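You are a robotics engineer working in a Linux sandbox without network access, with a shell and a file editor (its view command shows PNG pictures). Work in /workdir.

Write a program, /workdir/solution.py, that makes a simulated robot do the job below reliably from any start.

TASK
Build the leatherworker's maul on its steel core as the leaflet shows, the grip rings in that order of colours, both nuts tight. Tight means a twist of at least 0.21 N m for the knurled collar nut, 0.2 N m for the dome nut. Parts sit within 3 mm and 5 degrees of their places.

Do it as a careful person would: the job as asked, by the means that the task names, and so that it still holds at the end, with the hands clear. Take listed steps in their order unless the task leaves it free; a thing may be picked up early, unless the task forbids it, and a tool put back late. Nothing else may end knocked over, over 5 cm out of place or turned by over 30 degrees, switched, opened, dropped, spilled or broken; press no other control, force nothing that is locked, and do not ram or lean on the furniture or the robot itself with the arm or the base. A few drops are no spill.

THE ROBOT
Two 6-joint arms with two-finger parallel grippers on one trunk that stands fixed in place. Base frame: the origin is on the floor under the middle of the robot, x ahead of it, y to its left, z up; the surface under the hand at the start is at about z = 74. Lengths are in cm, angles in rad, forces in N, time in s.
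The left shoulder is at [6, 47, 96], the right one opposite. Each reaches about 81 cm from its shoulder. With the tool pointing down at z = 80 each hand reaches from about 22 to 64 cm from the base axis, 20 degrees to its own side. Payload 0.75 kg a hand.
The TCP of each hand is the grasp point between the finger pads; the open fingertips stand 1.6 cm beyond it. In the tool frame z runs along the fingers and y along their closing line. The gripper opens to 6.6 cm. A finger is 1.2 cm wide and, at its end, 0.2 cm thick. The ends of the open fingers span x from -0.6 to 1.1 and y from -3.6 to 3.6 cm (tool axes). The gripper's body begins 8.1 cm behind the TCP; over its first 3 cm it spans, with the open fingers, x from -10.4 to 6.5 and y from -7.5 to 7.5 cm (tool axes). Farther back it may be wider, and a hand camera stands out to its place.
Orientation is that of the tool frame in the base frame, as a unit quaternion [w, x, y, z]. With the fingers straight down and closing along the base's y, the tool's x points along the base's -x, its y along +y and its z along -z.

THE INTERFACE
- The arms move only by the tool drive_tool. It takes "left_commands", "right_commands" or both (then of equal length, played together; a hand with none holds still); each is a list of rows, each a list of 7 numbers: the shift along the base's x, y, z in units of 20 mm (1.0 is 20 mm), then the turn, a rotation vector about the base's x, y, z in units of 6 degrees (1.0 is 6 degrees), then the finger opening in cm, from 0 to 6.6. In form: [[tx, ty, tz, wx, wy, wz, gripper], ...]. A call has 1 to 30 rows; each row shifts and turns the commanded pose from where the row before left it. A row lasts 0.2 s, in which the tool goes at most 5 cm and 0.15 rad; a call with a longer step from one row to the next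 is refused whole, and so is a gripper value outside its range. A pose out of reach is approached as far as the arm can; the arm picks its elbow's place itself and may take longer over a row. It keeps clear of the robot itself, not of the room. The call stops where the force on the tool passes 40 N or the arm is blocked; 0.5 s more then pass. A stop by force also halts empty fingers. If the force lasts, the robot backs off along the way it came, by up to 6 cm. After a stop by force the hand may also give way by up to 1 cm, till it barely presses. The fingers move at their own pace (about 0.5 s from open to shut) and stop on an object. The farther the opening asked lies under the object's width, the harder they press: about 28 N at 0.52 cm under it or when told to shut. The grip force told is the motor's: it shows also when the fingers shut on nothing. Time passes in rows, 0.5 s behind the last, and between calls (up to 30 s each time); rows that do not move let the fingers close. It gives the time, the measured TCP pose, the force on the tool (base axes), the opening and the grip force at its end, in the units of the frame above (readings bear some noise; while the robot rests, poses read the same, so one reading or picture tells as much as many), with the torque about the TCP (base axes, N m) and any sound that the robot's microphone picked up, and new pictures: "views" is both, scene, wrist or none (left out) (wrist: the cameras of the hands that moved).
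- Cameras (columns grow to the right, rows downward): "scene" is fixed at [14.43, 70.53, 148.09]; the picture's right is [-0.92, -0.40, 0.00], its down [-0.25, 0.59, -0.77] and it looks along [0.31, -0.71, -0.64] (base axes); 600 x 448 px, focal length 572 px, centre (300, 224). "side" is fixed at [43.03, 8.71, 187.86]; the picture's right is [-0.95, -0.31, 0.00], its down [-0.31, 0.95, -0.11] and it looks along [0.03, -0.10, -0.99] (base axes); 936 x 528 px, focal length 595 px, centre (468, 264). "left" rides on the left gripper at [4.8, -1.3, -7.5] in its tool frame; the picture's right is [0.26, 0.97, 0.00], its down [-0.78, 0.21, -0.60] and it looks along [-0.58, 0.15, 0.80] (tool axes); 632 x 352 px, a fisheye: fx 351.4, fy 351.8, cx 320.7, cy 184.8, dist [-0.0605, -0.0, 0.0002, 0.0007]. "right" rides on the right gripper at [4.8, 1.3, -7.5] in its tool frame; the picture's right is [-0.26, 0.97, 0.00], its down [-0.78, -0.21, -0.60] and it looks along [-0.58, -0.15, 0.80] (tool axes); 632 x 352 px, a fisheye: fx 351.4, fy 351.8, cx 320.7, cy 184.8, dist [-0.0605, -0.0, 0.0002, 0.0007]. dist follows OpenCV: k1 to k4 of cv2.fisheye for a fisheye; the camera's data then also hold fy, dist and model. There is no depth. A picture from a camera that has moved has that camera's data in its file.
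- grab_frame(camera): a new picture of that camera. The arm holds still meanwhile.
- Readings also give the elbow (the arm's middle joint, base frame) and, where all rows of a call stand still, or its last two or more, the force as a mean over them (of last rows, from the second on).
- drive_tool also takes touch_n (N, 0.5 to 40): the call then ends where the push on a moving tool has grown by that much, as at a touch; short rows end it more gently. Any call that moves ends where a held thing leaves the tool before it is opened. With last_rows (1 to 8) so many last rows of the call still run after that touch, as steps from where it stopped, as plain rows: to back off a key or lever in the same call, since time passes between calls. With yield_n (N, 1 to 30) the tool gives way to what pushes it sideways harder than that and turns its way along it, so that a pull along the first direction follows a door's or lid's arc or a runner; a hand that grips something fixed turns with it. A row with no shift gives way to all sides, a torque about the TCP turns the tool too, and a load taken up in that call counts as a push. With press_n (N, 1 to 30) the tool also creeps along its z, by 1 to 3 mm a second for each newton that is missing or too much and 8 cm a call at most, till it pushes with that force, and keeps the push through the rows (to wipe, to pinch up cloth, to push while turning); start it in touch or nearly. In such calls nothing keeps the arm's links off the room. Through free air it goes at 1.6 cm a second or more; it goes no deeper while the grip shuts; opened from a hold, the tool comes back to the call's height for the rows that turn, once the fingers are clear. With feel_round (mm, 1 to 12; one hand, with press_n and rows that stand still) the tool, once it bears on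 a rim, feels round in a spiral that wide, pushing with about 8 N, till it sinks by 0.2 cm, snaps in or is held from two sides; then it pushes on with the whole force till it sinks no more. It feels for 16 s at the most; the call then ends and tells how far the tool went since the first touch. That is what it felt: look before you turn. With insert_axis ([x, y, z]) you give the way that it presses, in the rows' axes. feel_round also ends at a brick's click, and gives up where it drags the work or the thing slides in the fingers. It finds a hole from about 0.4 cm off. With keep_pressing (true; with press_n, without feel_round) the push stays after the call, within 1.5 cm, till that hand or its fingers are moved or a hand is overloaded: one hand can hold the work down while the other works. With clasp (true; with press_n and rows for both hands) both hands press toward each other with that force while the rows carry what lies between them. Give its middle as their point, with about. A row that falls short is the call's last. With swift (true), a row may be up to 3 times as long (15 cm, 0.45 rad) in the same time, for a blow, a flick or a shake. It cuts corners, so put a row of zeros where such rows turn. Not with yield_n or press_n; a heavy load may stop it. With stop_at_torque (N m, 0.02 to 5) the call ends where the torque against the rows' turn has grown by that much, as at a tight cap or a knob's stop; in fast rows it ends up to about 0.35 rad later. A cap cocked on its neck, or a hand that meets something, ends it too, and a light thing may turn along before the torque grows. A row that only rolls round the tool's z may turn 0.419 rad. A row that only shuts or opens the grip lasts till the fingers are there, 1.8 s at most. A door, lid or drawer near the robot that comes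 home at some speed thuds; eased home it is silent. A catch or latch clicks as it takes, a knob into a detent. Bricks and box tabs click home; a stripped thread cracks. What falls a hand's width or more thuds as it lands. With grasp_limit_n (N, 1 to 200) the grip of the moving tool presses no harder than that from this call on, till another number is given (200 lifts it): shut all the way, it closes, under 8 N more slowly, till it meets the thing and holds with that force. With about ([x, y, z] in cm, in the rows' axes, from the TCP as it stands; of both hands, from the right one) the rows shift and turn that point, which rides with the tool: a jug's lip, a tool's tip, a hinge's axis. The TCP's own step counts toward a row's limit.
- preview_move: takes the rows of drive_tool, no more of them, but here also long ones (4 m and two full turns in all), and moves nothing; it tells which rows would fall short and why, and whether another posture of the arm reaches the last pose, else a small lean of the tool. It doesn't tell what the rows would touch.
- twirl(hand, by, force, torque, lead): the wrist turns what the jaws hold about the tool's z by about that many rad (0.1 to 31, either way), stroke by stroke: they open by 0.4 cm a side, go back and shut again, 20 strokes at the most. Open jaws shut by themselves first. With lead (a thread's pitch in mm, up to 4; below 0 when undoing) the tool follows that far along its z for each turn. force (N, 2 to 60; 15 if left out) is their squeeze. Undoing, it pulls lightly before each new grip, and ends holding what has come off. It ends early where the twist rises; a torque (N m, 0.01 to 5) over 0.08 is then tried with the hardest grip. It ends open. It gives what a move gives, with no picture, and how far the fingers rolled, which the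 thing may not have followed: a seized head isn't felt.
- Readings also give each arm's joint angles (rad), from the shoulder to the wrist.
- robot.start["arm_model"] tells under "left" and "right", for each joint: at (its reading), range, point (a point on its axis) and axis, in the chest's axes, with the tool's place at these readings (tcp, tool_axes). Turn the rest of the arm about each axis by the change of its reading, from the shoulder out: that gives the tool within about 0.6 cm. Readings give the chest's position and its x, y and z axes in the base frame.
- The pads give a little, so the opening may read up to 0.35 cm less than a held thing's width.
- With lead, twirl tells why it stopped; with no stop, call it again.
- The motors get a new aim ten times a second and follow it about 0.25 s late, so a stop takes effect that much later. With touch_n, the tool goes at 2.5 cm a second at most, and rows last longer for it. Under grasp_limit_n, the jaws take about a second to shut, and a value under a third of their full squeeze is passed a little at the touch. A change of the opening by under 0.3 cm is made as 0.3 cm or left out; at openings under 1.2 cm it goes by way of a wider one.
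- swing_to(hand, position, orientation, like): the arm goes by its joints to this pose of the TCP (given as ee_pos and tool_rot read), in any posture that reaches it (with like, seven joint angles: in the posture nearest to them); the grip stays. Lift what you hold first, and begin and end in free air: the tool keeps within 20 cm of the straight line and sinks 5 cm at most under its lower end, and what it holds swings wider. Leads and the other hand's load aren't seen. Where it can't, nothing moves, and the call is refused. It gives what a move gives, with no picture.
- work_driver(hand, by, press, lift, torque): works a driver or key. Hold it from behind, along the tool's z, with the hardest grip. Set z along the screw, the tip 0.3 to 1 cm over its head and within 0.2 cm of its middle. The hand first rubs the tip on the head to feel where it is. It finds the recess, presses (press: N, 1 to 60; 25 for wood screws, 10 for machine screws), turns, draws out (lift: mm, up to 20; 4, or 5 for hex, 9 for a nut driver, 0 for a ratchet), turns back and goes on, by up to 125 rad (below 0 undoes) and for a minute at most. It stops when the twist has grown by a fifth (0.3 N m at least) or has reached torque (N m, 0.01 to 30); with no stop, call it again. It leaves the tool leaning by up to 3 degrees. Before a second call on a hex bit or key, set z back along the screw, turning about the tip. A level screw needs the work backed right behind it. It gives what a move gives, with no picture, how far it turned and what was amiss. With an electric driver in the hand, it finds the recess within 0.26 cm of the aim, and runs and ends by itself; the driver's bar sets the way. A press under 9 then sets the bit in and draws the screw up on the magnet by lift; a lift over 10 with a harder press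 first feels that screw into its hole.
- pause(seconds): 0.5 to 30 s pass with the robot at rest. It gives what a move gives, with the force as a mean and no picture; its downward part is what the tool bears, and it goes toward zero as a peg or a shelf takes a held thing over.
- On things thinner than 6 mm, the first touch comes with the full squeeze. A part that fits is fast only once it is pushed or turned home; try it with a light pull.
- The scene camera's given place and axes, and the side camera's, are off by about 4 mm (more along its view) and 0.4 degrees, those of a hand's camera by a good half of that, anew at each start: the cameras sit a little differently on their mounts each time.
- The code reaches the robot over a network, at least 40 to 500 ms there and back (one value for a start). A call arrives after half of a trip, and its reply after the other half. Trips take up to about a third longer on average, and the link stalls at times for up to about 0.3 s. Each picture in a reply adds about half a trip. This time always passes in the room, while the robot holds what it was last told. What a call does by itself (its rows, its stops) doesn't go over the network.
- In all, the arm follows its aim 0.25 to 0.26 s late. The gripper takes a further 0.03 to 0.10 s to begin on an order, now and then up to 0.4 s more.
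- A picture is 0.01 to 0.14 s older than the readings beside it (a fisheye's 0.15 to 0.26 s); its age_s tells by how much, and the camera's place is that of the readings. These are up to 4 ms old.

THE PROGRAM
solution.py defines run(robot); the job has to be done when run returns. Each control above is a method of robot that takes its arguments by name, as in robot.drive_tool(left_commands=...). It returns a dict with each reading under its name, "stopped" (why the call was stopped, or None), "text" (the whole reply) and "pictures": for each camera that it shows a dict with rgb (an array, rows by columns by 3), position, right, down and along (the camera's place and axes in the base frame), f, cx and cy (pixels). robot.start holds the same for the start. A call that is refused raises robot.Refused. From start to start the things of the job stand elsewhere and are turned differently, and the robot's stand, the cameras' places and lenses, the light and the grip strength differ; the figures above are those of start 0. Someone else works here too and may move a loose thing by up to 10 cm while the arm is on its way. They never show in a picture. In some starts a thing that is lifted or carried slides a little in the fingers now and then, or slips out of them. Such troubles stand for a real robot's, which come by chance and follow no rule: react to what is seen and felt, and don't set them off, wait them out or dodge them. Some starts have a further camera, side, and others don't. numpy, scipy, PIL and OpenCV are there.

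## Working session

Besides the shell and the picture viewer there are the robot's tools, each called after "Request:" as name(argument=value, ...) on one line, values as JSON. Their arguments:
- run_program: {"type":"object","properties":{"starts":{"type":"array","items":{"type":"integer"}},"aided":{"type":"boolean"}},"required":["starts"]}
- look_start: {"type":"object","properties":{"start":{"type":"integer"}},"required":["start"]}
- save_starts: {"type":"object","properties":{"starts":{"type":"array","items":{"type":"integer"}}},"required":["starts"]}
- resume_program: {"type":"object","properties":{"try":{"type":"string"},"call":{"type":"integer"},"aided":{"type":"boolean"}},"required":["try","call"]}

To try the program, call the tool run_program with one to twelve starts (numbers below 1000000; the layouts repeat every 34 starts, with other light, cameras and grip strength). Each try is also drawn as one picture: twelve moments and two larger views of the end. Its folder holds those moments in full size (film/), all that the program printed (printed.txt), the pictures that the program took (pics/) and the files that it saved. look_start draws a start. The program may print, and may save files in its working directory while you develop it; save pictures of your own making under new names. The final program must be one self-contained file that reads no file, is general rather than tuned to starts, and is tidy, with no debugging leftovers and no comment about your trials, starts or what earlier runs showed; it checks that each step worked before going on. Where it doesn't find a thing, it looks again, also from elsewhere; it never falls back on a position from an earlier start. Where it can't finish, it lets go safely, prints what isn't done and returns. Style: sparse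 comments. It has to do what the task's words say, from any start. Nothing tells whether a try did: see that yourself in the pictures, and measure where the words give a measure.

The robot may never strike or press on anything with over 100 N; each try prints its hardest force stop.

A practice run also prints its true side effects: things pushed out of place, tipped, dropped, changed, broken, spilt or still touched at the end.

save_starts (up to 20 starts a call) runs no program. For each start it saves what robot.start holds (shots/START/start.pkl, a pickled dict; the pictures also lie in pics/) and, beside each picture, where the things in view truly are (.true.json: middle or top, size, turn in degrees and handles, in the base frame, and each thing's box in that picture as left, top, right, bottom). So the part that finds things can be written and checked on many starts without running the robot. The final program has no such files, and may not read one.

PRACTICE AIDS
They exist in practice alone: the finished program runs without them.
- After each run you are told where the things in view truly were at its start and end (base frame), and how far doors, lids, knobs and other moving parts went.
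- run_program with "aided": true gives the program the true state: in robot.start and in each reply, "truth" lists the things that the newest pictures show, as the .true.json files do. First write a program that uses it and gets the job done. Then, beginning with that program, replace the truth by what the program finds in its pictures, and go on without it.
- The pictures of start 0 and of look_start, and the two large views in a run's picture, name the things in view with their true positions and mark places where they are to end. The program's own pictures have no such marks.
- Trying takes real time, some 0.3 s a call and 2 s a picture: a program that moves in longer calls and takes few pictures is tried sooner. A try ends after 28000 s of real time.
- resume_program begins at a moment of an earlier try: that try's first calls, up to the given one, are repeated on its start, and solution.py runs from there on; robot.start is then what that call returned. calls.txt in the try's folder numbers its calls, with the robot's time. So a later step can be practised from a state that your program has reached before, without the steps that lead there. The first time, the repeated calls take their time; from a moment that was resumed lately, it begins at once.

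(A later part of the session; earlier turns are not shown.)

Request:
run_program(starts=[205,206,207,209,210,212,214,215,217,218,219,221])

```text
start 205: the program ran to its end; ended at 2019 s after 1190 calls; force stops 0; side effects: none; picture: runs/027_start205/film.png
truly, at the start (base frame, cm): maul head middle [42.1, -12.3, 78.5], turned -47.0 degrees; head plate middle [38.7, -2.2, 75.5], turned 45.0 degrees; leather grip ring middle [59.3, -2.7, 75.7], turned 117.0 degrees; leather grip ring middle [51.9, 23.1, 75.7], turned -13.0 degrees; leather grip ring middle [52.6, -17.3, 75.7], turned 167.0 degrees; leather grip ring middle [58.8, 30.1, 75.4], turned 74.0 degrees; leather grip ring middle [51.0, 11.3, 75.7], turned 61.0 degrees; leather grip ring middle [34.4, -39.2, 74.5], turned -71.0 degrees; leather grip ring middle [37.6, 15.6, 75.2], turned 107.0 degrees; leather grip ring middle [53.0, 2.2, 75.7], turned 64.0 degrees; leather grip ring middle [45.0, 28.5, 75.7], turned 48.0 degrees; brass pommel middle [59.6, 4.2, 75.6], turned -170.0 degrees; knurled collar nut middle [39.5, -25.7, 75.9], turned -97.0 degrees; dome nut middle [52.5, -29.9, 76.2], turned 10.0 degrees; maul core middle [51.0, -8.5, 86.0], turned -90.0 degrees; maul board middle [53.0, -8.5, 74.9], turned -90.0 degrees
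truly, at the end (base frame, cm): maul head middle [50.8, -8.5, 79.5], turned -10.0 degrees; head plate middle [50.8, -8.6, 83.2], turned -101.0 degrees; leather grip ring middle [50.9, -8.5, 94.3], turned 48.0 degrees; leather grip ring middle [51.0, -8.5, 86.6], turned -75.0 degrees; leather grip ring middle [50.8, -8.5, 87.7], turned 150.0 degrees; leather grip ring middle [50.8, -8.6, 91.0], turned -99.0 degrees; leather grip ring middle [50.9, -8.5, 89.9], turned 48.0 degrees; leather grip ring middle [50.8, -8.6, 88.8], turned -71.0 degrees; leather grip ring middle [50.9, -8.5, 92.1], turned -52.0 degrees; leather grip ring middle [50.8, -8.5, 93.2], turned -12.0 degrees; leather grip ring middle [50.8, -8.5, 85.5], turned -11.0 degrees; brass pommel middle [50.8, -8.5, 95.3], turned 178.0 degrees; knurled collar nut middle [50.9, -8.5, 84.3], turned -131.0 degrees; dome nut middle [50.9, -8.5, 96.8], turned -46.0 degrees; balm tin middle [42.5, 59.6, 74.8], turned -85.0 degrees; brown mailer right inner wall middle [42.7, 69.2, 74.1], turned to 0.0 degrees (shut 90.0, open 0.0)
truly, parts that move: brown mailer right inner wall turns from 90 (shut) to 0 (open) degrees: 0 at the start, 0 to 0 on the way, 0 at the end
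The maul is built and both nuts are tight.

start 206: the program ran to its end; ended at 2558 s after 1382 calls; force stops 0; side effects: none; picture: runs/027_start206/film.png
truly, at the start (base frame, cm): maul head middle [51.8, 9.3, 78.5], turned 162.0 degrees; head plate middle [39.3, 11.1, 75.6], turned 127.0 degrees; leather grip ring middle [39.2, -31.7, 75.7], turned -77.0 degrees; leather grip ring middle [49.3, 30.3, 75.7], turned 16.0 degrees; leather grip ring middle [56.3, -17.5, 75.7], turned 156.0 degrees; leather grip ring middle [59.0, 18.0, 75.7], turned -90.0 degrees; leather grip ring middle [40.3, 22.9, 75.7], turned 12.0 degrees; leather grip ring middle [52.5, -10.8, 75.7], turned 131.0 degrees; leather grip ring middle [56.6, 33.4, 75.7], turned 135.0 degrees; leather grip ring middle [36.0, -14.2, 74.5], turned 95.0 degrees; leather grip ring middle [38.4, 28.8, 75.4], turned 99.0 degrees; brass pommel middle [35.0, -20.7, 74.4], turned -75.0 degrees; knurled collar nut middle [58.9, -23.5, 75.9], turned -107.0 degrees; dome nut middle [61.6, -31.9, 76.2], turned -31.0 degrees; maul core middle [51.0, -3.5, 86.0], turned -90.0 degrees; maul board middle [53.0, -3.5, 74.9], turned -90.0 degrees
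truly, at the end (base frame, cm): maul head middle [50.8, -3.6, 79.5], turned -160.0 degrees; head plate middle [50.8, -3.6, 83.2], turned 79.0 degrees; leather grip ring middle [50.8, -3.7, 85.5], turned -87.0 degrees; leather grip ring middle [50.8, -3.6, 93.2], turned -76.0 degrees; leather grip ring middle [50.8, -3.6, 87.7], turned 158.0 degrees; leather grip ring middle [50.8, -3.6, 91.0], turned 138.0 degrees; leather grip ring middle [50.8, -3.6, 92.1], turned -97.0 degrees; leather grip ring middle [50.8, -3.6, 88.8], turned 110.0 degrees; leather grip ring middle [50.8, -3.6, 89.9], turned 41.0 degrees; leather grip ring middle [50.8, -3.6, 86.6], turned 142.0 degrees; leather grip ring middle [50.8, -3.6, 94.3], turned 80.0 degrees; brass pommel middle [50.8, -3.6, 95.3], turned -108.0 degrees; knurled collar nut middle [50.8, -3.6, 84.3], turned -165.0 degrees; dome nut middle [50.8, -3.6, 96.8], turned -49.0 degrees; balm tin middle [42.5, 64.6, 74.8], turned -85.0 degrees; brown mailer right inner wall middle [42.7, 74.2, 74.1], turned to 0.0 degrees (shut 90.0, open 0.0)
truly, parts that move: brown mailer right inner wall turns from 90 (shut) to 0 (open) degrees: 0 at the start, 0 to 0 on the way, 0 at the end
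The maul is built and both nuts are tight.

start 207: the program ran to its end; ended at 1668 s after 943 calls; force stops 0; side effects: none; picture: runs/027_start207/film.png
truly, at the start (base frame, cm): maul head middle [55.9, -4.6, 78.5], turned 19.0 degrees; head plate middle [45.2, -21.0, 75.6], turned 78.0 degrees; leather grip ring middle [34.9, -43.3, 74.5], turned -18.0 degrees; leather grip ring middle [50.9, 20.4, 75.7], turned 51.0 degrees; leather grip ring middle [54.0, -21.8, 75.7], turned -151.0 degrees; leather grip ring middle [51.4, 13.9, 75.7], turned -53.0 degrees; leather grip ring middle [38.6, 11.9, 75.5], turned -157.0 degrees; leather grip ring middle [62.7, -45.4, 75.7], turned -36.0 degrees; leather grip ring middle [57.2, 7.2, 75.7], turned -175.0 degrees; leather grip ring middle [35.7, -13.8, 74.5], turned 1.0 degrees; leather grip ring middle [40.4, 20.3, 75.7], turned 38.0 degrees; brass pommel middle [47.3, -31.3, 75.6], turned 133.0 degrees; knurled collar nut middle [47.5, -6.5, 75.9], turned -39.0 degrees; dome nut middle [42.7, -14.5, 76.2], turned 152.0 degrees; maul core middle [51.0, -13.5, 86.0], turned -90.0 degrees; maul board middle [53.0, -13.5, 74.9], turned -90.0 degrees
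truly, at the end (base frame, cm): maul head middle [51.0, -13.6, 79.5], turned 0.0 degrees; head plate middle [51.0, -13.5, 83.2], turned 111.0 degrees; leather grip ring middle [51.0, -13.5, 85.5], turned 10.0 degrees; leather grip ring middle [50.9, 20.4, 75.7], turned 51.0 degrees; leather grip ring middle [50.9, -13.5, 87.7], turned -154.0 degrees; leather grip ring middle [51.4, 13.9, 75.7], turned -53.0 degrees; leather grip ring middle [38.5, 11.9, 75.5], turned -159.0 degrees; leather grip ring middle [50.9, -13.5, 88.8], turned 1.0 degrees; leather grip ring middle [57.2, 7.2, 75.7], turned -175.0 degrees; leather grip ring middle [51.0, -13.6, 86.6], turned -3.0 degrees; leather grip ring middle [40.4, 20.3, 75.7], turned 38.0 degrees; brass pommel middle [47.3, -31.3, 75.6], turned 133.0 degrees; knurled collar nut middle [51.0, -13.5, 84.3], turned -78.0 degrees; dome nut middle [42.7, -14.5, 76.2], turned 152.0 degrees; balm tin middle [42.5, 54.6, 74.8], turned -85.0 degrees; brown mailer right front ear middle [33.5, 73.6, 74.1], turned to -0.0 degrees (shut 90.0, open 0.0)
truly, parts that move: brown mailer right inner wall turns from 90 (shut) to 0 (open) degrees: 0 at the start, 0 to 0 on the way, 0 at the end; brown mailer right front ear turns from 90 (shut) to 0 (open) degrees: -0 at the start, -0 to -0 on the way, -0 at the end
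Stopped: no beige ring is found. Not done: beige ring, red ring, beige ring, brown ring, black ring, pommel, dome nut.

start 209: the program ran to its end; ended at 2285 s after 1324 calls; force stops 0; side effects: none; picture: runs/027_start209/film.png
truly, at the start (base frame, cm): maul head middle [61.9, 6.5, 78.5], turned 149.0 degrees; head plate middle [42.8, 8.1, 75.6], turned 25.0 degrees; leather grip ring middle [56.1, -20.9, 75.7], turned 37.0 degrees; leather grip ring middle [47.1, 22.2, 75.7], turned 165.0 degrees; leather grip ring middle [40.3, -32.6, 75.7], turned -144.0 degrees; leather grip ring middle [39.1, 25.4, 75.7], turned -165.0 degrees; leather grip ring middle [44.5, 32.6, 75.7], turned -7.0 degrees; leather grip ring middle [46.6, -34.4, 75.7], turned 10.0 degrees; leather grip ring middle [42.1, 14.9, 75.7], turned 35.0 degrees; leather grip ring middle [65.9, -32.6, 75.7], turned 165.0 degrees; leather grip ring middle [56.3, 31.7, 75.7], turned 67.0 degrees; brass pommel middle [49.8, 2.9, 75.6], turned 148.0 degrees; knurled collar nut middle [46.2, -10.1, 75.9], turned 61.0 degrees; dome nut middle [44.1, 0.6, 76.2], turned -46.0 degrees; maul core middle [51.0, -3.5, 86.0], turned -90.0 degrees; maul board middle [53.0, -3.5, 74.9], turned -90.0 degrees
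truly, at the end (base frame, cm): maul head middle [51.2, -3.4, 79.5], turned -10.0 degrees; head plate middle [51.1, -3.5, 83.2], turned 20.0 degrees; leather grip ring middle [51.2, -3.4, 85.5], turned 33.0 degrees; leather grip ring middle [51.1, -3.4, 93.2], turned 73.0 degrees; leather grip ring middle [51.1, -3.4, 87.7], turned -116.0 degrees; leather grip ring middle [51.1, -3.4, 91.0], turned 142.0 degrees; leather grip ring middle [51.1, -3.4, 92.1], turned -37.0 degrees; leather grip ring middle [51.1, -3.4, 88.8], turned 5.0 degrees; leather grip ring middle [51.1, -3.4, 89.9], turned -14.0 degrees; leather grip ring middle [51.1, -3.4, 86.6], turned -163.0 degrees; leather grip ring middle [51.1, -3.4, 94.3], turned 6.0 degrees; brass pommel middle [51.1, -3.4, 95.3], turned -180.0 degrees; knurled collar nut middle [51.1, -3.4, 84.3], turned 123.0 degrees; dome nut middle [51.1, -3.4, 96.8], turned -86.0 degrees; duster middle [54.5, 48.6, 75.9], its own corners [[47.9, 41.8, 74.2], [44.4, 50.1, 75.1], [61.9, 48.8, 74.1], [58.0, 40.1, 74.1]], 24% lying open
truly, parts that move: brown mailer right inner wall turns from 90 (shut) to 0 (open) degrees: 0 at the start, 0 to 0 on the way, 0 at the end
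The maul is built and both nuts are tight.

start 210: the program ran to its end; ended at 2528 s after 1402 calls; force stops 0; side effects: none; picture: runs/027_start210/film.png
truly, at the start (base frame, cm): maul head middle [56.0, 8.3, 78.5], turned -26.0 degrees; head plate middle [38.6, 5.7, 75.4], turned -55.0 degrees; leather grip ring middle [40.8, -28.4, 75.7], turned -174.0 degrees; leather grip ring middle [43.4, 14.5, 75.7], turned -17.0 degrees; leather grip ring middle [51.8, -35.4, 75.7], turned -147.0 degrees; leather grip ring middle [53.3, 33.7, 75.7], turned 17.0 degrees; leather grip ring middle [45.7, 32.0, 75.7], turned 171.0 degrees; leather grip ring middle [43.6, -7.4, 75.7], turned -78.0 degrees; leather grip ring middle [53.5, 16.5, 75.7], turned 173.0 degrees; leather grip ring middle [54.8, -29.8, 75.7], turned 106.0 degrees; leather grip ring middle [41.0, 23.1, 75.7], turned -83.0 degrees; brass pommel middle [42.2, -34.3, 75.6], turned -173.0 degrees; knurled collar nut middle [57.9, -4.4, 75.9], turned 56.0 degrees; dome nut middle [45.7, 2.0, 76.2], turned -94.0 degrees; maul core middle [51.0, -3.5, 86.0], turned -90.0 degrees; maul board middle [53.0, -3.5, 74.9], turned -90.0 degrees
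truly, at the end (base frame, cm): maul head middle [51.1, -3.4, 79.5], turned -105.0 degrees; head plate middle [51.1, -3.4, 83.2], turned -163.0 degrees; leather grip ring middle [51.1, -3.5, 85.5], turned -146.0 degrees; leather grip ring middle [51.1, -3.5, 93.2], turned -82.0 degrees; leather grip ring middle [51.1, -3.5, 87.7], turned -158.0 degrees; leather grip ring middle [51.1, -3.5, 91.0], turned -77.0 degrees; leather grip ring middle [51.1, -3.5, 92.1], turned 112.0 degrees; leather grip ring middle [51.1, -3.5, 88.8], turned -113.0 degrees; leather grip ring middle [51.1, -3.5, 89.9], turned 92.0 degrees; leather grip ring middle [51.1, -3.5, 86.6], turned 130.0 degrees; leather grip ring middle [51.1, -3.5, 94.3], turned 170.0 degrees; brass pommel middle [51.1, -3.5, 95.3], turned 167.0 degrees; knurled collar nut middle [51.1, -3.5, 84.3], turned -72.0 degrees; dome nut middle [51.1, -3.5, 96.8], turned -104.0 degrees; balm tin middle [42.5, 64.6, 74.8], turned -85.0 degrees; brown mailer right inner wall middle [42.7, 74.2, 74.1], turned to 0.0 degrees (shut 90.0, open 0.0)
truly, parts that move: brown mailer right inner wall turns from 90 (shut) to 0 (open) degrees: 0 at the start, 0 to 0 on the way, 0 at the end
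The maul is built and both nuts are tight.

start 212: the program ran to its end; ended at 1886 s after 1166 calls; force stops 0; side effects: none; picture: runs/027_start212/film.png
truly, at the start (base frame, cm): maul head middle [55.4, -4.4, 78.5], turned 41.0 degrees; head plate middle [51.0, -23.0, 75.6], turned 148.0 degrees; leather grip ring middle [67.6, -42.1, 75.4], turned -26.0 degrees; leather grip ring middle [40.6, 5.3, 75.7], turned 75.0 degrees; leather grip ring middle [41.0, -20.8, 75.7], turned 19.0 degrees; leather grip ring middle [52.1, 17.9, 75.7], turned 179.0 degrees; leather grip ring middle [40.0, 22.3, 75.7], turned -109.0 degrees; leather grip ring middle [42.6, -45.3, 75.7], turned -51.0 degrees; leather grip ring middle [44.9, 15.0, 75.7], turned 24.0 degrees; leather grip ring middle [43.0, -10.0, 75.7], turned -24.0 degrees; leather grip ring middle [59.2, 7.3, 75.7], turned 131.0 degrees; brass pommel middle [61.4, -16.3, 75.6], turned -157.0 degrees; knurled collar nut middle [38.3, -26.5, 75.5], turned 98.0 degrees; dome nut middle [44.4, -39.3, 76.2], turned 118.0 degrees; maul core middle [51.0, -13.5, 86.0], turned -90.0 degrees; maul board middle [53.0, -13.5, 74.9], turned -90.0 degrees
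truly, at the end (base frame, cm): maul head middle [51.0, -13.6, 79.5], turned 94.0 degrees; head plate middle [51.0, -13.5, 83.2], turned 172.0 degrees; leather grip ring middle [50.9, -13.5, 94.3], turned -66.0 degrees; leather grip ring middle [50.9, -13.5, 93.2], turned 69.0 degrees; leather grip ring middle [50.9, -13.5, 87.7], turned 30.0 degrees; leather grip ring middle [50.9, -13.5, 91.0], turned 90.0 degrees; leather grip ring middle [50.9, -13.5, 92.1], turned -151.0 degrees; leather grip ring middle [50.9, -13.5, 88.8], turned -33.0 degrees; leather grip ring middle [50.9, -13.5, 89.9], turned -52.0 degrees; leather grip ring middle [50.9, -13.5, 86.6], turned -18.0 degrees; leather grip ring middle [50.9, -13.5, 85.5], turned 60.0 degrees; brass pommel middle [50.9, -13.5, 95.3], turned 129.0 degrees; knurled collar nut middle [50.9, -13.5, 84.3], turned -80.0 degrees; dome nut middle [50.9, -13.5, 96.8], turned 105.0 degrees; balm tin middle [42.5, 54.6, 74.8], turned -85.0 degrees; brown mailer right inner wall middle [42.7, 64.2, 74.1], turned to 0.0 degrees (shut 90.0, open 0.0)
truly, parts that move: brown mailer right inner wall turns from 90 (shut) to 0 (open) degrees: 0 at the start, 0 to 0 on the way, 0 at the end
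The maul is built and both nuts are tight.

start 214: the program ran to its end; ended at 1877 s after 1142 calls; force stops 0; side effects: none; picture: runs/027_start214/film.png
truly, at the start (base frame, cm): maul head middle [60.8, -5.2, 78.5], turned 105.0 degrees; head plate middle [44.8, -2.9, 75.6], turned 170.0 degrees; leather grip ring middle [54.1, -21.9, 75.7], turned 75.0 degrees; leather grip ring middle [54.5, 23.0, 75.7], turned -31.0 degrees; leather grip ring middle [56.6, -35.5, 75.7], turned 167.0 degrees; leather grip ring middle [53.5, 16.9, 75.7], turned 117.0 degrees; leather grip ring middle [51.2, 5.8, 75.7], turned 25.0 degrees; leather grip ring middle [59.7, -26.2, 75.7], turned -94.0 degrees; leather grip ring middle [56.4, 5.3, 75.7], turned -1.0 degrees; leather grip ring middle [43.5, -11.0, 75.7], turned 54.0 degrees; leather grip ring middle [35.2, 11.3, 74.5], turned 155.0 degrees; brass pommel middle [43.6, -29.4, 75.6], turned -79.0 degrees; knurled collar nut middle [47.0, -21.2, 75.9], turned 106.0 degrees; dome nut middle [40.8, -37.6, 76.2], turned 87.0 degrees; maul core middle [51.0, -13.5, 86.0], turned -90.0 degrees; maul board middle [53.0, -13.5, 74.9], turned -90.0 degrees
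truly, at the end (base frame, cm): maul head middle [51.0, -13.5, 79.5], turned 29.0 degrees; head plate middle [50.9, -13.6, 83.2], turned -132.0 degrees; leather grip ring middle [51.0, -13.5, 94.3], turned 14.0 degrees; leather grip ring middle [51.0, -13.6, 93.2], turned -66.0 degrees; leather grip ring middle [51.0, -13.5, 87.7], turned -164.0 degrees; leather grip ring middle [51.0, -13.5, 91.0], turned 42.0 degrees; leather grip ring middle [51.0, -13.5, 89.9], turned -2.0 degrees; leather grip ring middle [51.0, -13.5, 88.8], turned -99.0 degrees; leather grip ring middle [51.0, -13.5, 92.1], turned -61.0 degrees; leather grip ring middle [51.0, -13.5, 86.6], turned 58.0 degrees; leather grip ring middle [51.0, -13.5, 85.5], turned 126.0 degrees; brass pommel middle [51.0, -13.5, 95.3], turned -115.0 degrees; knurled collar nut middle [51.0, -13.5, 84.3], turned 66.0 degrees; dome nut middle [51.0, -13.5, 96.8], turned 79.0 degrees; balm tin middle [42.5, 54.6, 74.8], turned -85.0 degrees; brown mailer right inner wall middle [42.7, 64.2, 74.1], turned to 0.0 degrees (shut 90.0, open 0.0)
truly, parts that move: brown mailer right front ear turns from 90 (shut) to 0 (open) degrees: -0 at the start, -0 to -0 on the way, -0 at the end; brown mailer right inner wall turns from 90 (shut) to 0 (open) degrees: 0 at the start, 0 to 0 on the way, 0 at the end
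The maul is built and both nuts are tight.

start 215: the program ran to its end; ended at 1782 s after 1151 calls; force stops 0; side effects: none; picture: runs/027_start215/film.png
truly, at the start (base frame, cm): maul head middle [39.7, -3.8, 78.5], turned -20.0 degrees; head plate middle [40.8, -24.0, 75.6], turned 103.0 degrees; leather grip ring middle [55.9, -32.5, 75.7], turned -70.0 degrees; leather grip ring middle [40.8, 14.5, 75.7], turned -11.0 degrees; leather grip ring middle [61.0, -42.8, 75.7], turned -128.0 degrees; leather grip ring middle [41.5, 22.7, 75.7], turned -14.0 degrees; leather grip ring middle [51.6, 20.8, 75.7], turned -43.0 degrees; leather grip ring middle [43.5, -34.2, 75.7], turned 151.0 degrees; leather grip ring middle [45.8, 8.6, 75.7], turned 47.0 degrees; leather grip ring middle [60.3, -13.2, 75.7], turned 115.0 degrees; leather grip ring middle [52.2, 13.8, 75.7], turned 83.0 degrees; brass pommel middle [50.3, -35.2, 75.6], turned -17.0 degrees; knurled collar nut middle [43.1, -17.7, 75.9], turned -9.0 degrees; dome nut middle [55.6, -44.1, 76.2], turned 92.0 degrees; maul core middle [51.0, -13.5, 86.0], turned -90.0 degrees; maul board middle [53.0, -13.5, 74.9], turned -90.0 degrees
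truly, at the end (base frame, cm): maul head middle [51.0, -13.5, 79.5], turned -90.0 degrees; head plate middle [51.0, -13.5, 83.2], turned 151.0 degrees; leather grip ring middle [50.9, -13.5, 85.5], turned -42.0 degrees; leather grip ring middle [51.0, -13.4, 93.2], turned -78.0 degrees; leather grip ring middle [51.0, -13.5, 87.7], turned -108.0 degrees; leather grip ring middle [51.0, -13.5, 91.0], turned -113.0 degrees; leather grip ring middle [51.0, -13.5, 92.1], turned -115.0 degrees; leather grip ring middle [51.0, -13.5, 88.8], turned 168.0 degrees; leather grip ring middle [51.0, -13.5, 89.9], turned 10.0 degrees; leather grip ring middle [51.0, -13.5, 86.6], turned 88.0 degrees; leather grip ring middle [51.0, -13.5, 94.3], turned 10.0 degrees; brass pommel middle [51.0, -13.4, 95.3], turned -34.0 degrees; knurled collar nut middle [51.0, -13.5, 84.3], turned 22.0 degrees; dome nut middle [51.0, -13.5, 96.8], turned 101.0 degrees; balm tin middle [42.5, 54.6, 74.8], turned -85.0 degrees; brown mailer right inner wall middle [42.7, 64.2, 74.1], turned to 0.0 degrees (shut 90.0, open 0.0)
truly, parts that move: brown mailer right inner wall turns from 90 (shut) to 0 (open) degrees: 0 at the start, 0 to 0 on the way, 0 at the end
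The maul is built and both nuts are tight.

start 217: the program ran to its end; ended at 2270 s after 1297 calls; force stops 0; side effects: none; picture: runs/027_start217/film.png
truly, at the start (base frame, cm): maul head middle [58.7, 6.5, 78.5], turned 101.0 degrees; head plate middle [47.5, 4.3, 75.6], turned -149.0 degrees; leather grip ring middle [44.8, -35.3, 75.7], turned 132.0 degrees; leather grip ring middle [59.4, 18.1, 75.7], turned -104.0 degrees; leather grip ring middle [37.9, -4.5, 75.2], turned -113.0 degrees; leather grip ring middle [40.0, 17.9, 75.7], turned -46.0 degrees; leather grip ring middle [53.2, 27.5, 75.7], turned 43.0 degrees; leather grip ring middle [63.3, -33.6, 75.7], turned 150.0 degrees; leather grip ring middle [47.3, 34.3, 75.7], turned 13.0 degrees; leather grip ring middle [52.2, -19.6, 75.7], turned 171.0 degrees; leather grip ring middle [40.2, 28.2, 75.7], turned 87.0 degrees; brass pommel middle [56.2, -11.8, 75.6], turned -84.0 degrees; knurled collar nut middle [49.9, -13.9, 75.9], turned 117.0 degrees; dome nut middle [54.2, -35.2, 76.2], turned -16.0 degrees; maul core middle [51.0, -3.5, 86.0], turned -90.0 degrees; maul board middle [53.0, -3.5, 74.9], turned -90.0 degrees
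truly, at the end (base frame, cm): maul head middle [51.1, -3.5, 79.5], turned 21.0 degrees; head plate middle [51.1, -3.4, 83.2], turned -130.0 degrees; leather grip ring middle [51.1, -3.5, 85.5], turned 138.0 degrees; leather grip ring middle [51.0, -3.5, 93.2], turned 158.0 degrees; leather grip ring middle [51.1, -3.5, 87.7], turned 81.0 degrees; leather grip ring middle [51.0, -3.5, 91.0], turned -106.0 degrees; leather grip ring middle [51.1, -3.5, 89.9], turned -40.0 degrees; leather grip ring middle [51.1, -3.5, 88.8], turned 151.0 degrees; leather grip ring middle [51.1, -3.5, 92.1], turned -101.0 degrees; leather grip ring middle [51.0, -3.5, 86.6], turned 174.0 degrees; leather grip ring middle [51.0, -3.5, 94.3], turned -47.0 degrees; brass pommel middle [51.0, -3.5, 95.3], turned -133.0 degrees; knurled collar nut middle [51.0, -3.5, 84.3], turned 156.0 degrees; dome nut middle [51.0, -3.5, 96.8], turned -19.0 degrees; balm tin middle [42.5, 64.6, 74.8], turned -85.0 degrees; duster middle [54.5, 48.6, 75.9], its own corners [[48.0, 41.7, 74.2], [44.4, 50.0, 75.1], [61.9, 48.8, 74.1], [58.1, 40.1, 74.1]], 24% lying open
truly, parts that move: brown mailer right inner wall turns from 90 (shut) to 0 (open) degrees: 0 at the start, 0 to 0 on the way, 0 at the end
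The maul is built and both nuts are tight.

start 218: the program ran to its end; ended at 2196 s after 1157 calls; force stops 0; side effects: none; picture: runs/027_start218/film.png
truly, at the start (base frame, cm): maul head middle [50.2, 4.2, 78.5], turned -80.0 degrees; head plate middle [41.7, -1.2, 75.6], turned -124.0 degrees; leather grip ring middle [37.5, -14.0, 74.5], turned 157.0 degrees; leather grip ring middle [45.7, 18.3, 75.7], turned -100.0 degrees; leather grip ring middle [44.1, -11.9, 75.7], turned 27.0 degrees; leather grip ring middle [56.7, 21.6, 75.7], turned -97.0 degrees; leather grip ring middle [41.5, 6.3, 75.7], turned 124.0 degrees; leather grip ring middle [38.2, -24.5, 75.3], turned 42.0 degrees; leather grip ring middle [56.1, 15.1, 75.7], turned 57.0 degrees; leather grip ring middle [53.1, -26.2, 75.7], turned 48.0 degrees; leather grip ring middle [39.4, 14.2, 75.7], turned 82.0 degrees; brass pommel middle [61.6, -22.7, 75.6], turned -99.0 degrees; knurled collar nut middle [60.0, -16.2, 75.9], turned 109.0 degrees; dome nut middle [60.1, -43.2, 76.2], turned 35.0 degrees; maul core middle [51.0, -13.5, 86.0], turned -90.0 degrees; maul board middle [53.0, -13.5, 74.9], turned -90.0 degrees
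truly, at the end (base frame, cm): maul head middle [50.9, -13.5, 79.5], turned -147.0 degrees; head plate middle [50.9, -13.6, 83.2], turned -66.0 degrees; leather grip ring middle [50.9, -13.5, 94.3], turned 174.0 degrees; leather grip ring middle [50.9, -13.6, 93.2], turned 171.0 degrees; leather grip ring middle [50.9, -13.6, 89.9], turned 21.0 degrees; leather grip ring middle [50.9, -13.6, 91.0], turned -135.0 degrees; leather grip ring middle [51.0, -13.5, 87.7], turned 126.0 degrees; leather grip ring middle [51.0, -13.5, 88.8], turned 58.0 degrees; leather grip ring middle [50.9, -13.6, 92.1], turned -6.0 degrees; leather grip ring middle [51.0, -13.6, 86.6], turned 74.0 degrees; leather grip ring middle [50.9, -13.6, 85.5], turned 74.0 degrees; brass pommel middle [50.9, -13.5, 95.3], turned -125.0 degrees; knurled collar nut middle [50.9, -13.5, 84.3], turned 65.0 degrees; dome nut middle [50.9, -13.5, 96.8], turned 35.0 degrees; balm tin middle [42.5, 54.6, 74.8], turned -85.0 degrees; brown mailer right inner wall middle [42.7, 64.2, 74.1], turned to 0.0 degrees (shut 90.0, open 0.0)
truly, parts that move: brown mailer right inner wall turns from 90 (shut) to 0 (open) degrees: 0 at the start, 0 to 0 on the way, 0 at the end
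The maul is built and both nuts are tight.

start 219: the program ran to its end; ended at 1954 s after 1205 calls; force stops 0; side effects: none; picture: runs/027_start219/film.png
truly, at the start (base frame, cm): maul head middle [54.8, 5.6, 78.5], turned 76.0 degrees; head plate middle [39.1, 8.1, 75.6], turned -5.0 degrees; leather grip ring middle [51.5, -16.9, 75.7], turned -95.0 degrees; leather grip ring middle [47.7, 27.6, 75.7], turned -117.0 degrees; leather grip ring middle [38.5, -6.5, 75.5], turned 58.0 degrees; leather grip ring middle [50.5, 19.1, 75.7], turned 143.0 degrees; leather grip ring middle [58.6, 26.2, 75.7], turned 76.0 degrees; leather grip ring middle [61.1, -7.1, 75.7], turned 14.0 degrees; leather grip ring middle [41.8, 29.2, 75.7], turned -141.0 degrees; leather grip ring middle [40.1, -34.2, 75.7], turned -173.0 degrees; leather grip ring middle [38.2, 21.4, 75.3], turned 83.0 degrees; brass pommel middle [59.6, -24.8, 75.6], turned 14.0 degrees; knurled collar nut middle [44.5, -13.4, 75.9], turned -103.0 degrees; dome nut middle [46.6, -28.5, 76.2], turned -162.0 degrees; maul core middle [51.0, -3.5, 86.0], turned -90.0 degrees; maul board middle [53.0, -3.5, 74.9], turned -90.0 degrees
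truly, at the end (base frame, cm): maul head middle [50.9, -3.5, 79.5], turned -45.0 degrees; head plate middle [50.9, -3.5, 83.2], turned -48.0 degrees; leather grip ring middle [51.0, -3.5, 85.5], turned -109.0 degrees; leather grip ring middle [51.0, -3.5, 93.2], turned 152.0 degrees; leather grip ring middle [51.0, -3.5, 87.7], turned -63.0 degrees; leather grip ring middle [50.9, -3.5, 91.0], turned 89.0 degrees; leather grip ring middle [50.9, -3.5, 89.9], turned 3.0 degrees; leather grip ring middle [50.9, -3.5, 88.8], turned -12.0 degrees; leather grip ring middle [51.0, -3.5, 92.1], turned 132.0 degrees; leather grip ring middle [51.0, -3.5, 86.6], turned -143.0 degrees; leather grip ring middle [51.0, -3.5, 94.3], turned -84.0 degrees; brass pommel middle [51.0, -3.5, 95.3], turned -5.0 degrees; knurled collar nut middle [50.9, -3.5, 84.3], turned -169.0 degrees; dome nut middle [50.9, -3.5, 96.8], turned 174.0 degrees; balm tin middle [42.5, 64.6, 74.8], turned -85.0 degrees; brown mailer right inner wall middle [42.7, 74.2, 74.1], turned to 0.0 degrees (shut 90.0, open 0.0)
truly, parts that move: brown mailer right inner wall turns from 90 (shut) to 0 (open) degrees: 0 at the start, 0 to 0 on the way, 0 at the end
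The maul is built and both nuts are tight.

start 221: the program ran to its end; ended at 2065 s after 1277 calls; force stops 0; side effects: none; picture: runs/027_start221/film.png
truly, at the start (base frame, cm): maul head middle [55.8, 12.4, 78.5], turned -169.0 degrees; head plate middle [43.5, 7.3, 75.6], turned 45.0 degrees; leather grip ring middle [59.1, -6.3, 75.7], turned -151.0 degrees; leather grip ring middle [51.6, 30.7, 75.7], turned -101.0 degrees; leather grip ring middle [41.2, -4.6, 75.7], turned -72.0 degrees; leather grip ring middle [48.0, 24.2, 75.7], turned 47.0 degrees; leather grip ring middle [42.9, 33.1, 75.7], turned -13.0 degrees; leather grip ring middle [57.8, -12.1, 75.7], turned -142.0 degrees; leather grip ring middle [57.2, 35.0, 75.5], turned 172.0 degrees; leather grip ring middle [37.5, -32.8, 75.1], turned 69.0 degrees; leather grip ring middle [38.3, 24.1, 75.3], turned 32.0 degrees; brass pommel middle [38.2, -26.4, 75.2], turned 64.0 degrees; knurled collar nut middle [60.2, -22.6, 75.9], turned -89.0 degrees; dome nut middle [45.1, -17.7, 76.2], turned -166.0 degrees; maul core middle [51.0, -3.5, 86.0], turned -90.0 degrees; duster middle [54.5, 48.6, 75.9], its own corners [[48.0, 41.7, 74.2], [44.4, 50.0, 75.1], [61.9, 48.8, 74.1], [58.1, 40.1, 74.1]], 24% lying open
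truly, at the end (base frame, cm): maul head middle [51.0, -3.6, 79.5], turned 111.0 degrees; head plate middle [51.0, -3.6, 83.2], turned 98.0 degrees; leather grip ring middle [50.9, -3.5, 85.5], turned 166.0 degrees; leather grip ring middle [50.9, -3.5, 93.2], turned 161.0 degrees; leather grip ring middle [50.9, -3.5, 87.7], turned -62.0 degrees; leather grip ring middle [50.9, -3.5, 91.0], turned -34.0 degrees; leather grip ring middle [50.9, -3.5, 89.9], turned -150.0 degrees; leather grip ring middle [50.9, -3.5, 88.8], turned -158.0 degrees; leather grip ring middle [50.9, -3.5, 92.1], turned -55.0 degrees; leather grip ring middle [50.9, -3.6, 86.6], turned 99.0 degrees; leather grip ring middle [50.9, -3.5, 94.3], turned -102.0 degrees; brass pommel middle [50.9, -3.6, 95.3], turned -115.0 degrees; knurled collar nut middle [50.9, -3.5, 84.3], turned -65.0 degrees; dome nut middle [50.9, -3.5, 96.8], turned 178.0 degrees; balm tin middle [42.5, 64.6, 74.8], turned -85.0 degrees; duster middle [54.5, 48.6, 75.9], its own corners [[48.0, 41.7, 74.2], [44.4, 50.0, 75.1], [61.9, 48.8, 74.1], [58.1, 40.1, 74.1]], 24% lying open
truly, parts that move: brown mailer right inner wall turns from 90 (shut) to 0 (open) degrees: 0 at the start, 0 to 0 on the way, 0 at the end
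The maul is built and both nuts are tight.
```

```bash
cd /workdir; grep -v "^      T" runs/027_start207/log.txt | grep -v "^   \[" | cut -c1-260 | head -60; echo ...; grep -v "^      T" runs/027_start207/log.txt | cut -c1-260 | tail -70
```

```text
/workdir/runs/027_start207 Thu Dec 31 19:23:36 2026
tipview [ 50.8  -13.49  96.8 ] [-0.38  0.   -0.04 -0.02  0.    0.01]
tipview [ 50.79 -13.49  96.8 ] [-0.51  0.58  0.21  0.   -0.02  0.03]
tipview [ 50.8  -13.49  96.8 ] [ 0.26 -0.03  0.32 -0.01 -0.04  0.01]
tipview [ 50.79 -13.49  96.8 ] [ 0.04  0.38  0.14  0.   -0.02  0.02]
  stock True red ring [ 62.53 -45.4   75.75] [ 0. -0.  1.] 0.78
  stock True pommel [ 47.1  -31.35  75.65] [ 0. -0.  1.] 0.63
  stock True beige ring [ 53.76 -21.83  75.75] [0. 0. 1.] 0.62
  stock True dome nut [ 42.49 -14.52  76.25] [-0. -0.  1.] 0.57
  stock True black ring [ 34.79 -43.4   74.55] [ 0. -0.  1.] 0.52
  stock True plate [ 44.97 -21.05  75.6 ] [ 0. -0.  1.] 0.5
  stock True brown ring [ 35.5  -13.89  74.55] [0. 0. 1.] 0.42
  stock False collar nut [47.25 -6.54 75.9 ] [0. 0. 1.] 0.32
  stock False head [55.63 -4.6  78.5 ] [0. 0. 1.] 0.27
  stock False beige ring [56.91  7.21 75.75] [0. 0. 1.] 0.23
  stock False head [ 70.09 -48.79  78.08] [ 0.72 -0.05  0.69] 0.21
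  stock False head [ 41.97 -47.88  78.  ] [1.   0.01 0.03] 0.15
  stock False head [38.12 39.6  76.8 ] [ 1.   -0.04  0.  ] 0.11
  stock False head [ 60.61 -40.23  78.  ] [-0.04 -1.    0.07] 0.11
  stock False head [50.78 22.3  76.82] [ 1.   -0.04 -0.01] 0.11
  stock False head [ 67.78 -38.83  78.13] [ 0.46 -0.03  0.89] 0.11
  stock False head [ 41.92 -36.36  77.99] [ 1.   -0.    0.04] 0.11
  stock False plate [41.02 41.78 76.3 ] [-0.03 -1.   -0.02] 0.11
core [ 50.76 -13.55  75.2 ] [-0.14  0.09  0.  ] 69.23 [array([ 0.08, -0.17, -0.45]), array([ 0.03,  0.2 , -0.37])]
MISHAP Traceback (most recent call last):
  File "solution.py", line 1831, in mount
    self.fetch(kind)
    ~~~~~~~~~~^^^^^^
  File "solution.py", line 1586, in fetch
    raise Mishap(f"no {kind.name} is found")
<run_path>.Mishap: no head is found

  stock True red ring [ 62.53 -45.39  75.75] [ 0. -0.  1.] 0.77
  stock True black ring [ 34.78 -43.39  74.55] [-0. -0.  1.] 0.66
  stock True beige ring [ 53.77 -21.81  75.75] [0. 0. 1.] 0.64
  stock True pommel [ 47.12 -31.34  75.65] [ 0. -0.  1.] 0.63
  stock True dome nut [ 42.51 -14.53  76.25] [-0.  0.  1.] 0.56
  stock True plate [ 44.98 -21.04  75.6 ] [ 0. -0.  1.] 0.56
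  stock True brown ring [ 35.5  -13.87  74.55] [0. 0. 1.] 0.5
  stock True collar nut [47.24 -6.52 75.9 ] [0. 0. 1.] 0.43
  stock True head [55.66 -4.58 78.5 ] [-0.  0.  1.] 0.4
  stock False beige ring [56.9   7.23 75.75] [ 0. -0.  1.] 0.23
  stock False head [ 69.87 -48.83  78.31] [ 0.74 -0.04  0.68] 0.19
  stock False head [ 69.92 -41.26  78.  ] [-0.38 -0.92 -0.04] 0.13
  stock False plate [20.85 40.93 76.3 ] [ 1.   -0.02 -0.01] 0.13
  stock False head [ 41.96 -47.88  78.  ] [1.   0.   0.02] 0.13
  stock False head [ 69.15 -29.88  78.01] [ 0.01 -1.   -0.05] 0.11
  stock False head [49.67 22.58 76.83] [ 1.   -0.06  0.02] 0.11
  stock False head [ 40.3  -37.03  77.99] [ 0. -1. -0.] 0.11
  stock False head [ 60.61 -40.2   78.  ] [-0.05 -1.    0.06] 0.11
  stock False head [ 41.87 -26.02  78.  ] [ 1.   -0.    0.06] 0.11
  stock False pommel [54.43 33.36 75.8 ] [ 0.73 -0.69  0.01] 0.11
  stock False beige ring [38.38 12.16 75.14] [-0.51 -0.01  0.86] 0.11
  stock False head [ 64.06 -33.65  78.26] [ 0.49 -0.02  0.87] 0.11
  stock False plate [53.   37.78 76.3 ] [ 0.71 -0.7  -0.  ] 0.1
  stock False plate [56.87 -6.63 75.6 ] [0. 0. 1.] 0.1
  stock False head [24.68 40.24 76.8 ] [ 1.   -0.05  0.01] 0.1
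  stock False red ring [50.6  15.04 75.75] [0. 0. 1.] 0.1
fetch head [55.66 -4.58 78.5 ] [-0.  0.  1.] right True 2.48 157.5
locate head right [ 0.04 -0.   -0.  ] 0.61
...
  stock False black ring [39.47 15.55 75.75] [-0.  0.  1.] 0.1
  stock False red ring [51.33  7.93 75.75] [-0. -0.  1.] 0.1
  stock True pommel [ 47.08 -31.33  75.65] [0. 0. 1.] 0.61
  stock True dome nut [ 42.47 -14.54  76.25] [-0.  0.  1.] 0.53
  stock False beige ring [56.88  7.17 75.75] [0. 0. 1.] 0.11
  stock False black ring [39.47 15.55 75.75] [-0.  0.  1.] 0.1
  stock False pommel [54.52 33.44 75.8 ] [ 0.71 -0.7   0.05] 0.1
  stock False red ring [51.33  7.93 75.75] [-0. -0.  1.] 0.1
  stock True pommel [ 47.07 -31.33  75.65] [ 0. -0.  1.] 0.58
  stock True dome nut [ 42.42 -14.55  76.25] [-0.  0.  1.] 0.52
  stock False beige ring [56.88  7.17 75.75] [0. 0. 1.] 0.11
  stock True pommel [ 47.07 -31.33  75.65] [ 0. -0.  1.] 0.58
  stock True dome nut [ 42.42 -14.55  76.25] [-0.  0.  1.] 0.52
  stock False beige ring [56.88  7.17 75.75] [0. 0. 1.] 0.11
MISHAP Traceback (most recent call last):
  File "solution.py", line 1831, in mount
    self.fetch(kind)
    ~~~~~~~~~~^^^^^^
  File "solution.py", line 1586, in fetch
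    raise Mishap(f"no {kind.name} is found")
<run_path>.Mishap: no beige ring is found

   [74]
 foot red ring 13.1 [-0.13  0.12 -0.01] 0.47
  stock True pommel [ 47.09 -31.36  75.65] [ 0. -0.  1.] 0.62
  stock True dome nut [ 42.5  -14.55  76.25] [-0. -0.  1.] 0.43
  stock False beige ring [56.9   7.18 75.75] [0. 0. 1.] 0.23
  stock False beige ring [38.24 12.05 75.14] [-0.5  -0.    0.87] 0.11
  stock False red ring [50.73 14.94 75.75] [0. 0. 1.] 0.11
  stock False red ring [51.3   7.95 75.75] [-0. -0.  1.] 0.1
  stock True pommel [ 47.08 -31.35  75.65] [ 0. -0.  1.] 0.62
  stock True dome nut [ 42.49 -14.54  76.25] [-0.  0.  1.] 0.55
  stock False beige ring [56.9   7.18 75.75] [0. 0. 1.] 0.23
  stock False black ring [39.36 15.56 75.75] [-0.  0.  1.] 0.1
  stock False red ring [51.3   7.95 75.75] [-0. -0.  1.] 0.1
  stock False pommel [53.53 32.54 75.8 ] [ 0.72 -0.69  0.07] 0.1
  stock True pommel [ 47.05 -31.33  75.65] [0. 0. 1.] 0.59
  stock True dome nut [ 42.45 -14.53  76.25] [-0.  0.  1.] 0.51
  stock False beige ring [56.93  7.18 75.75] [0. 0. 1.] 0.11
  stock False red ring [51.27  7.96 75.75] [-0. -0.  1.] 0.1
  stock True pommel [ 47.05 -31.33  75.65] [0. 0. 1.] 0.59
  stock True dome nut [ 42.45 -14.53  76.25] [-0.  0.  1.] 0.51
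  stock False beige ring [56.93  7.18 75.75] [0. 0. 1.] 0.11
MISHAP Traceback (most recent call last):
  File "solution.py", line 1831, in mount
    self.fetch(kind)
    ~~~~~~~~~~^^^^^^
  File "solution.py", line 1586, in fetch
    raise Mishap(f"no {kind.name} is found")
<run_path>.Mishap: no beige ring is found

Traceback (most recent call last):
  File "solution.py", line 1899, in run
    job.build()
    ~~~~~~~~~^^
  File "solution.py", line 1880, in build
    self.persist(self.mount)
    ~~~~~~~~~~~~^^^^^^^^^^^^
  File "solution.py", line 1874, in persist
    raise reason
  File "solution.py", line 1870, in persist
    return action(attempt > 0)
  File "solution.py", line 1831, in mount
    self.fetch(kind)
    ~~~~~~~~~~^^^^^^
  File "solution.py", line 1586, in fetch
    raise Mishap(f"no {kind.name} is found")
<run_path>.Mishap: no beige ring is found

END Thu Dec 31 20:10:35 2026 273.95
```

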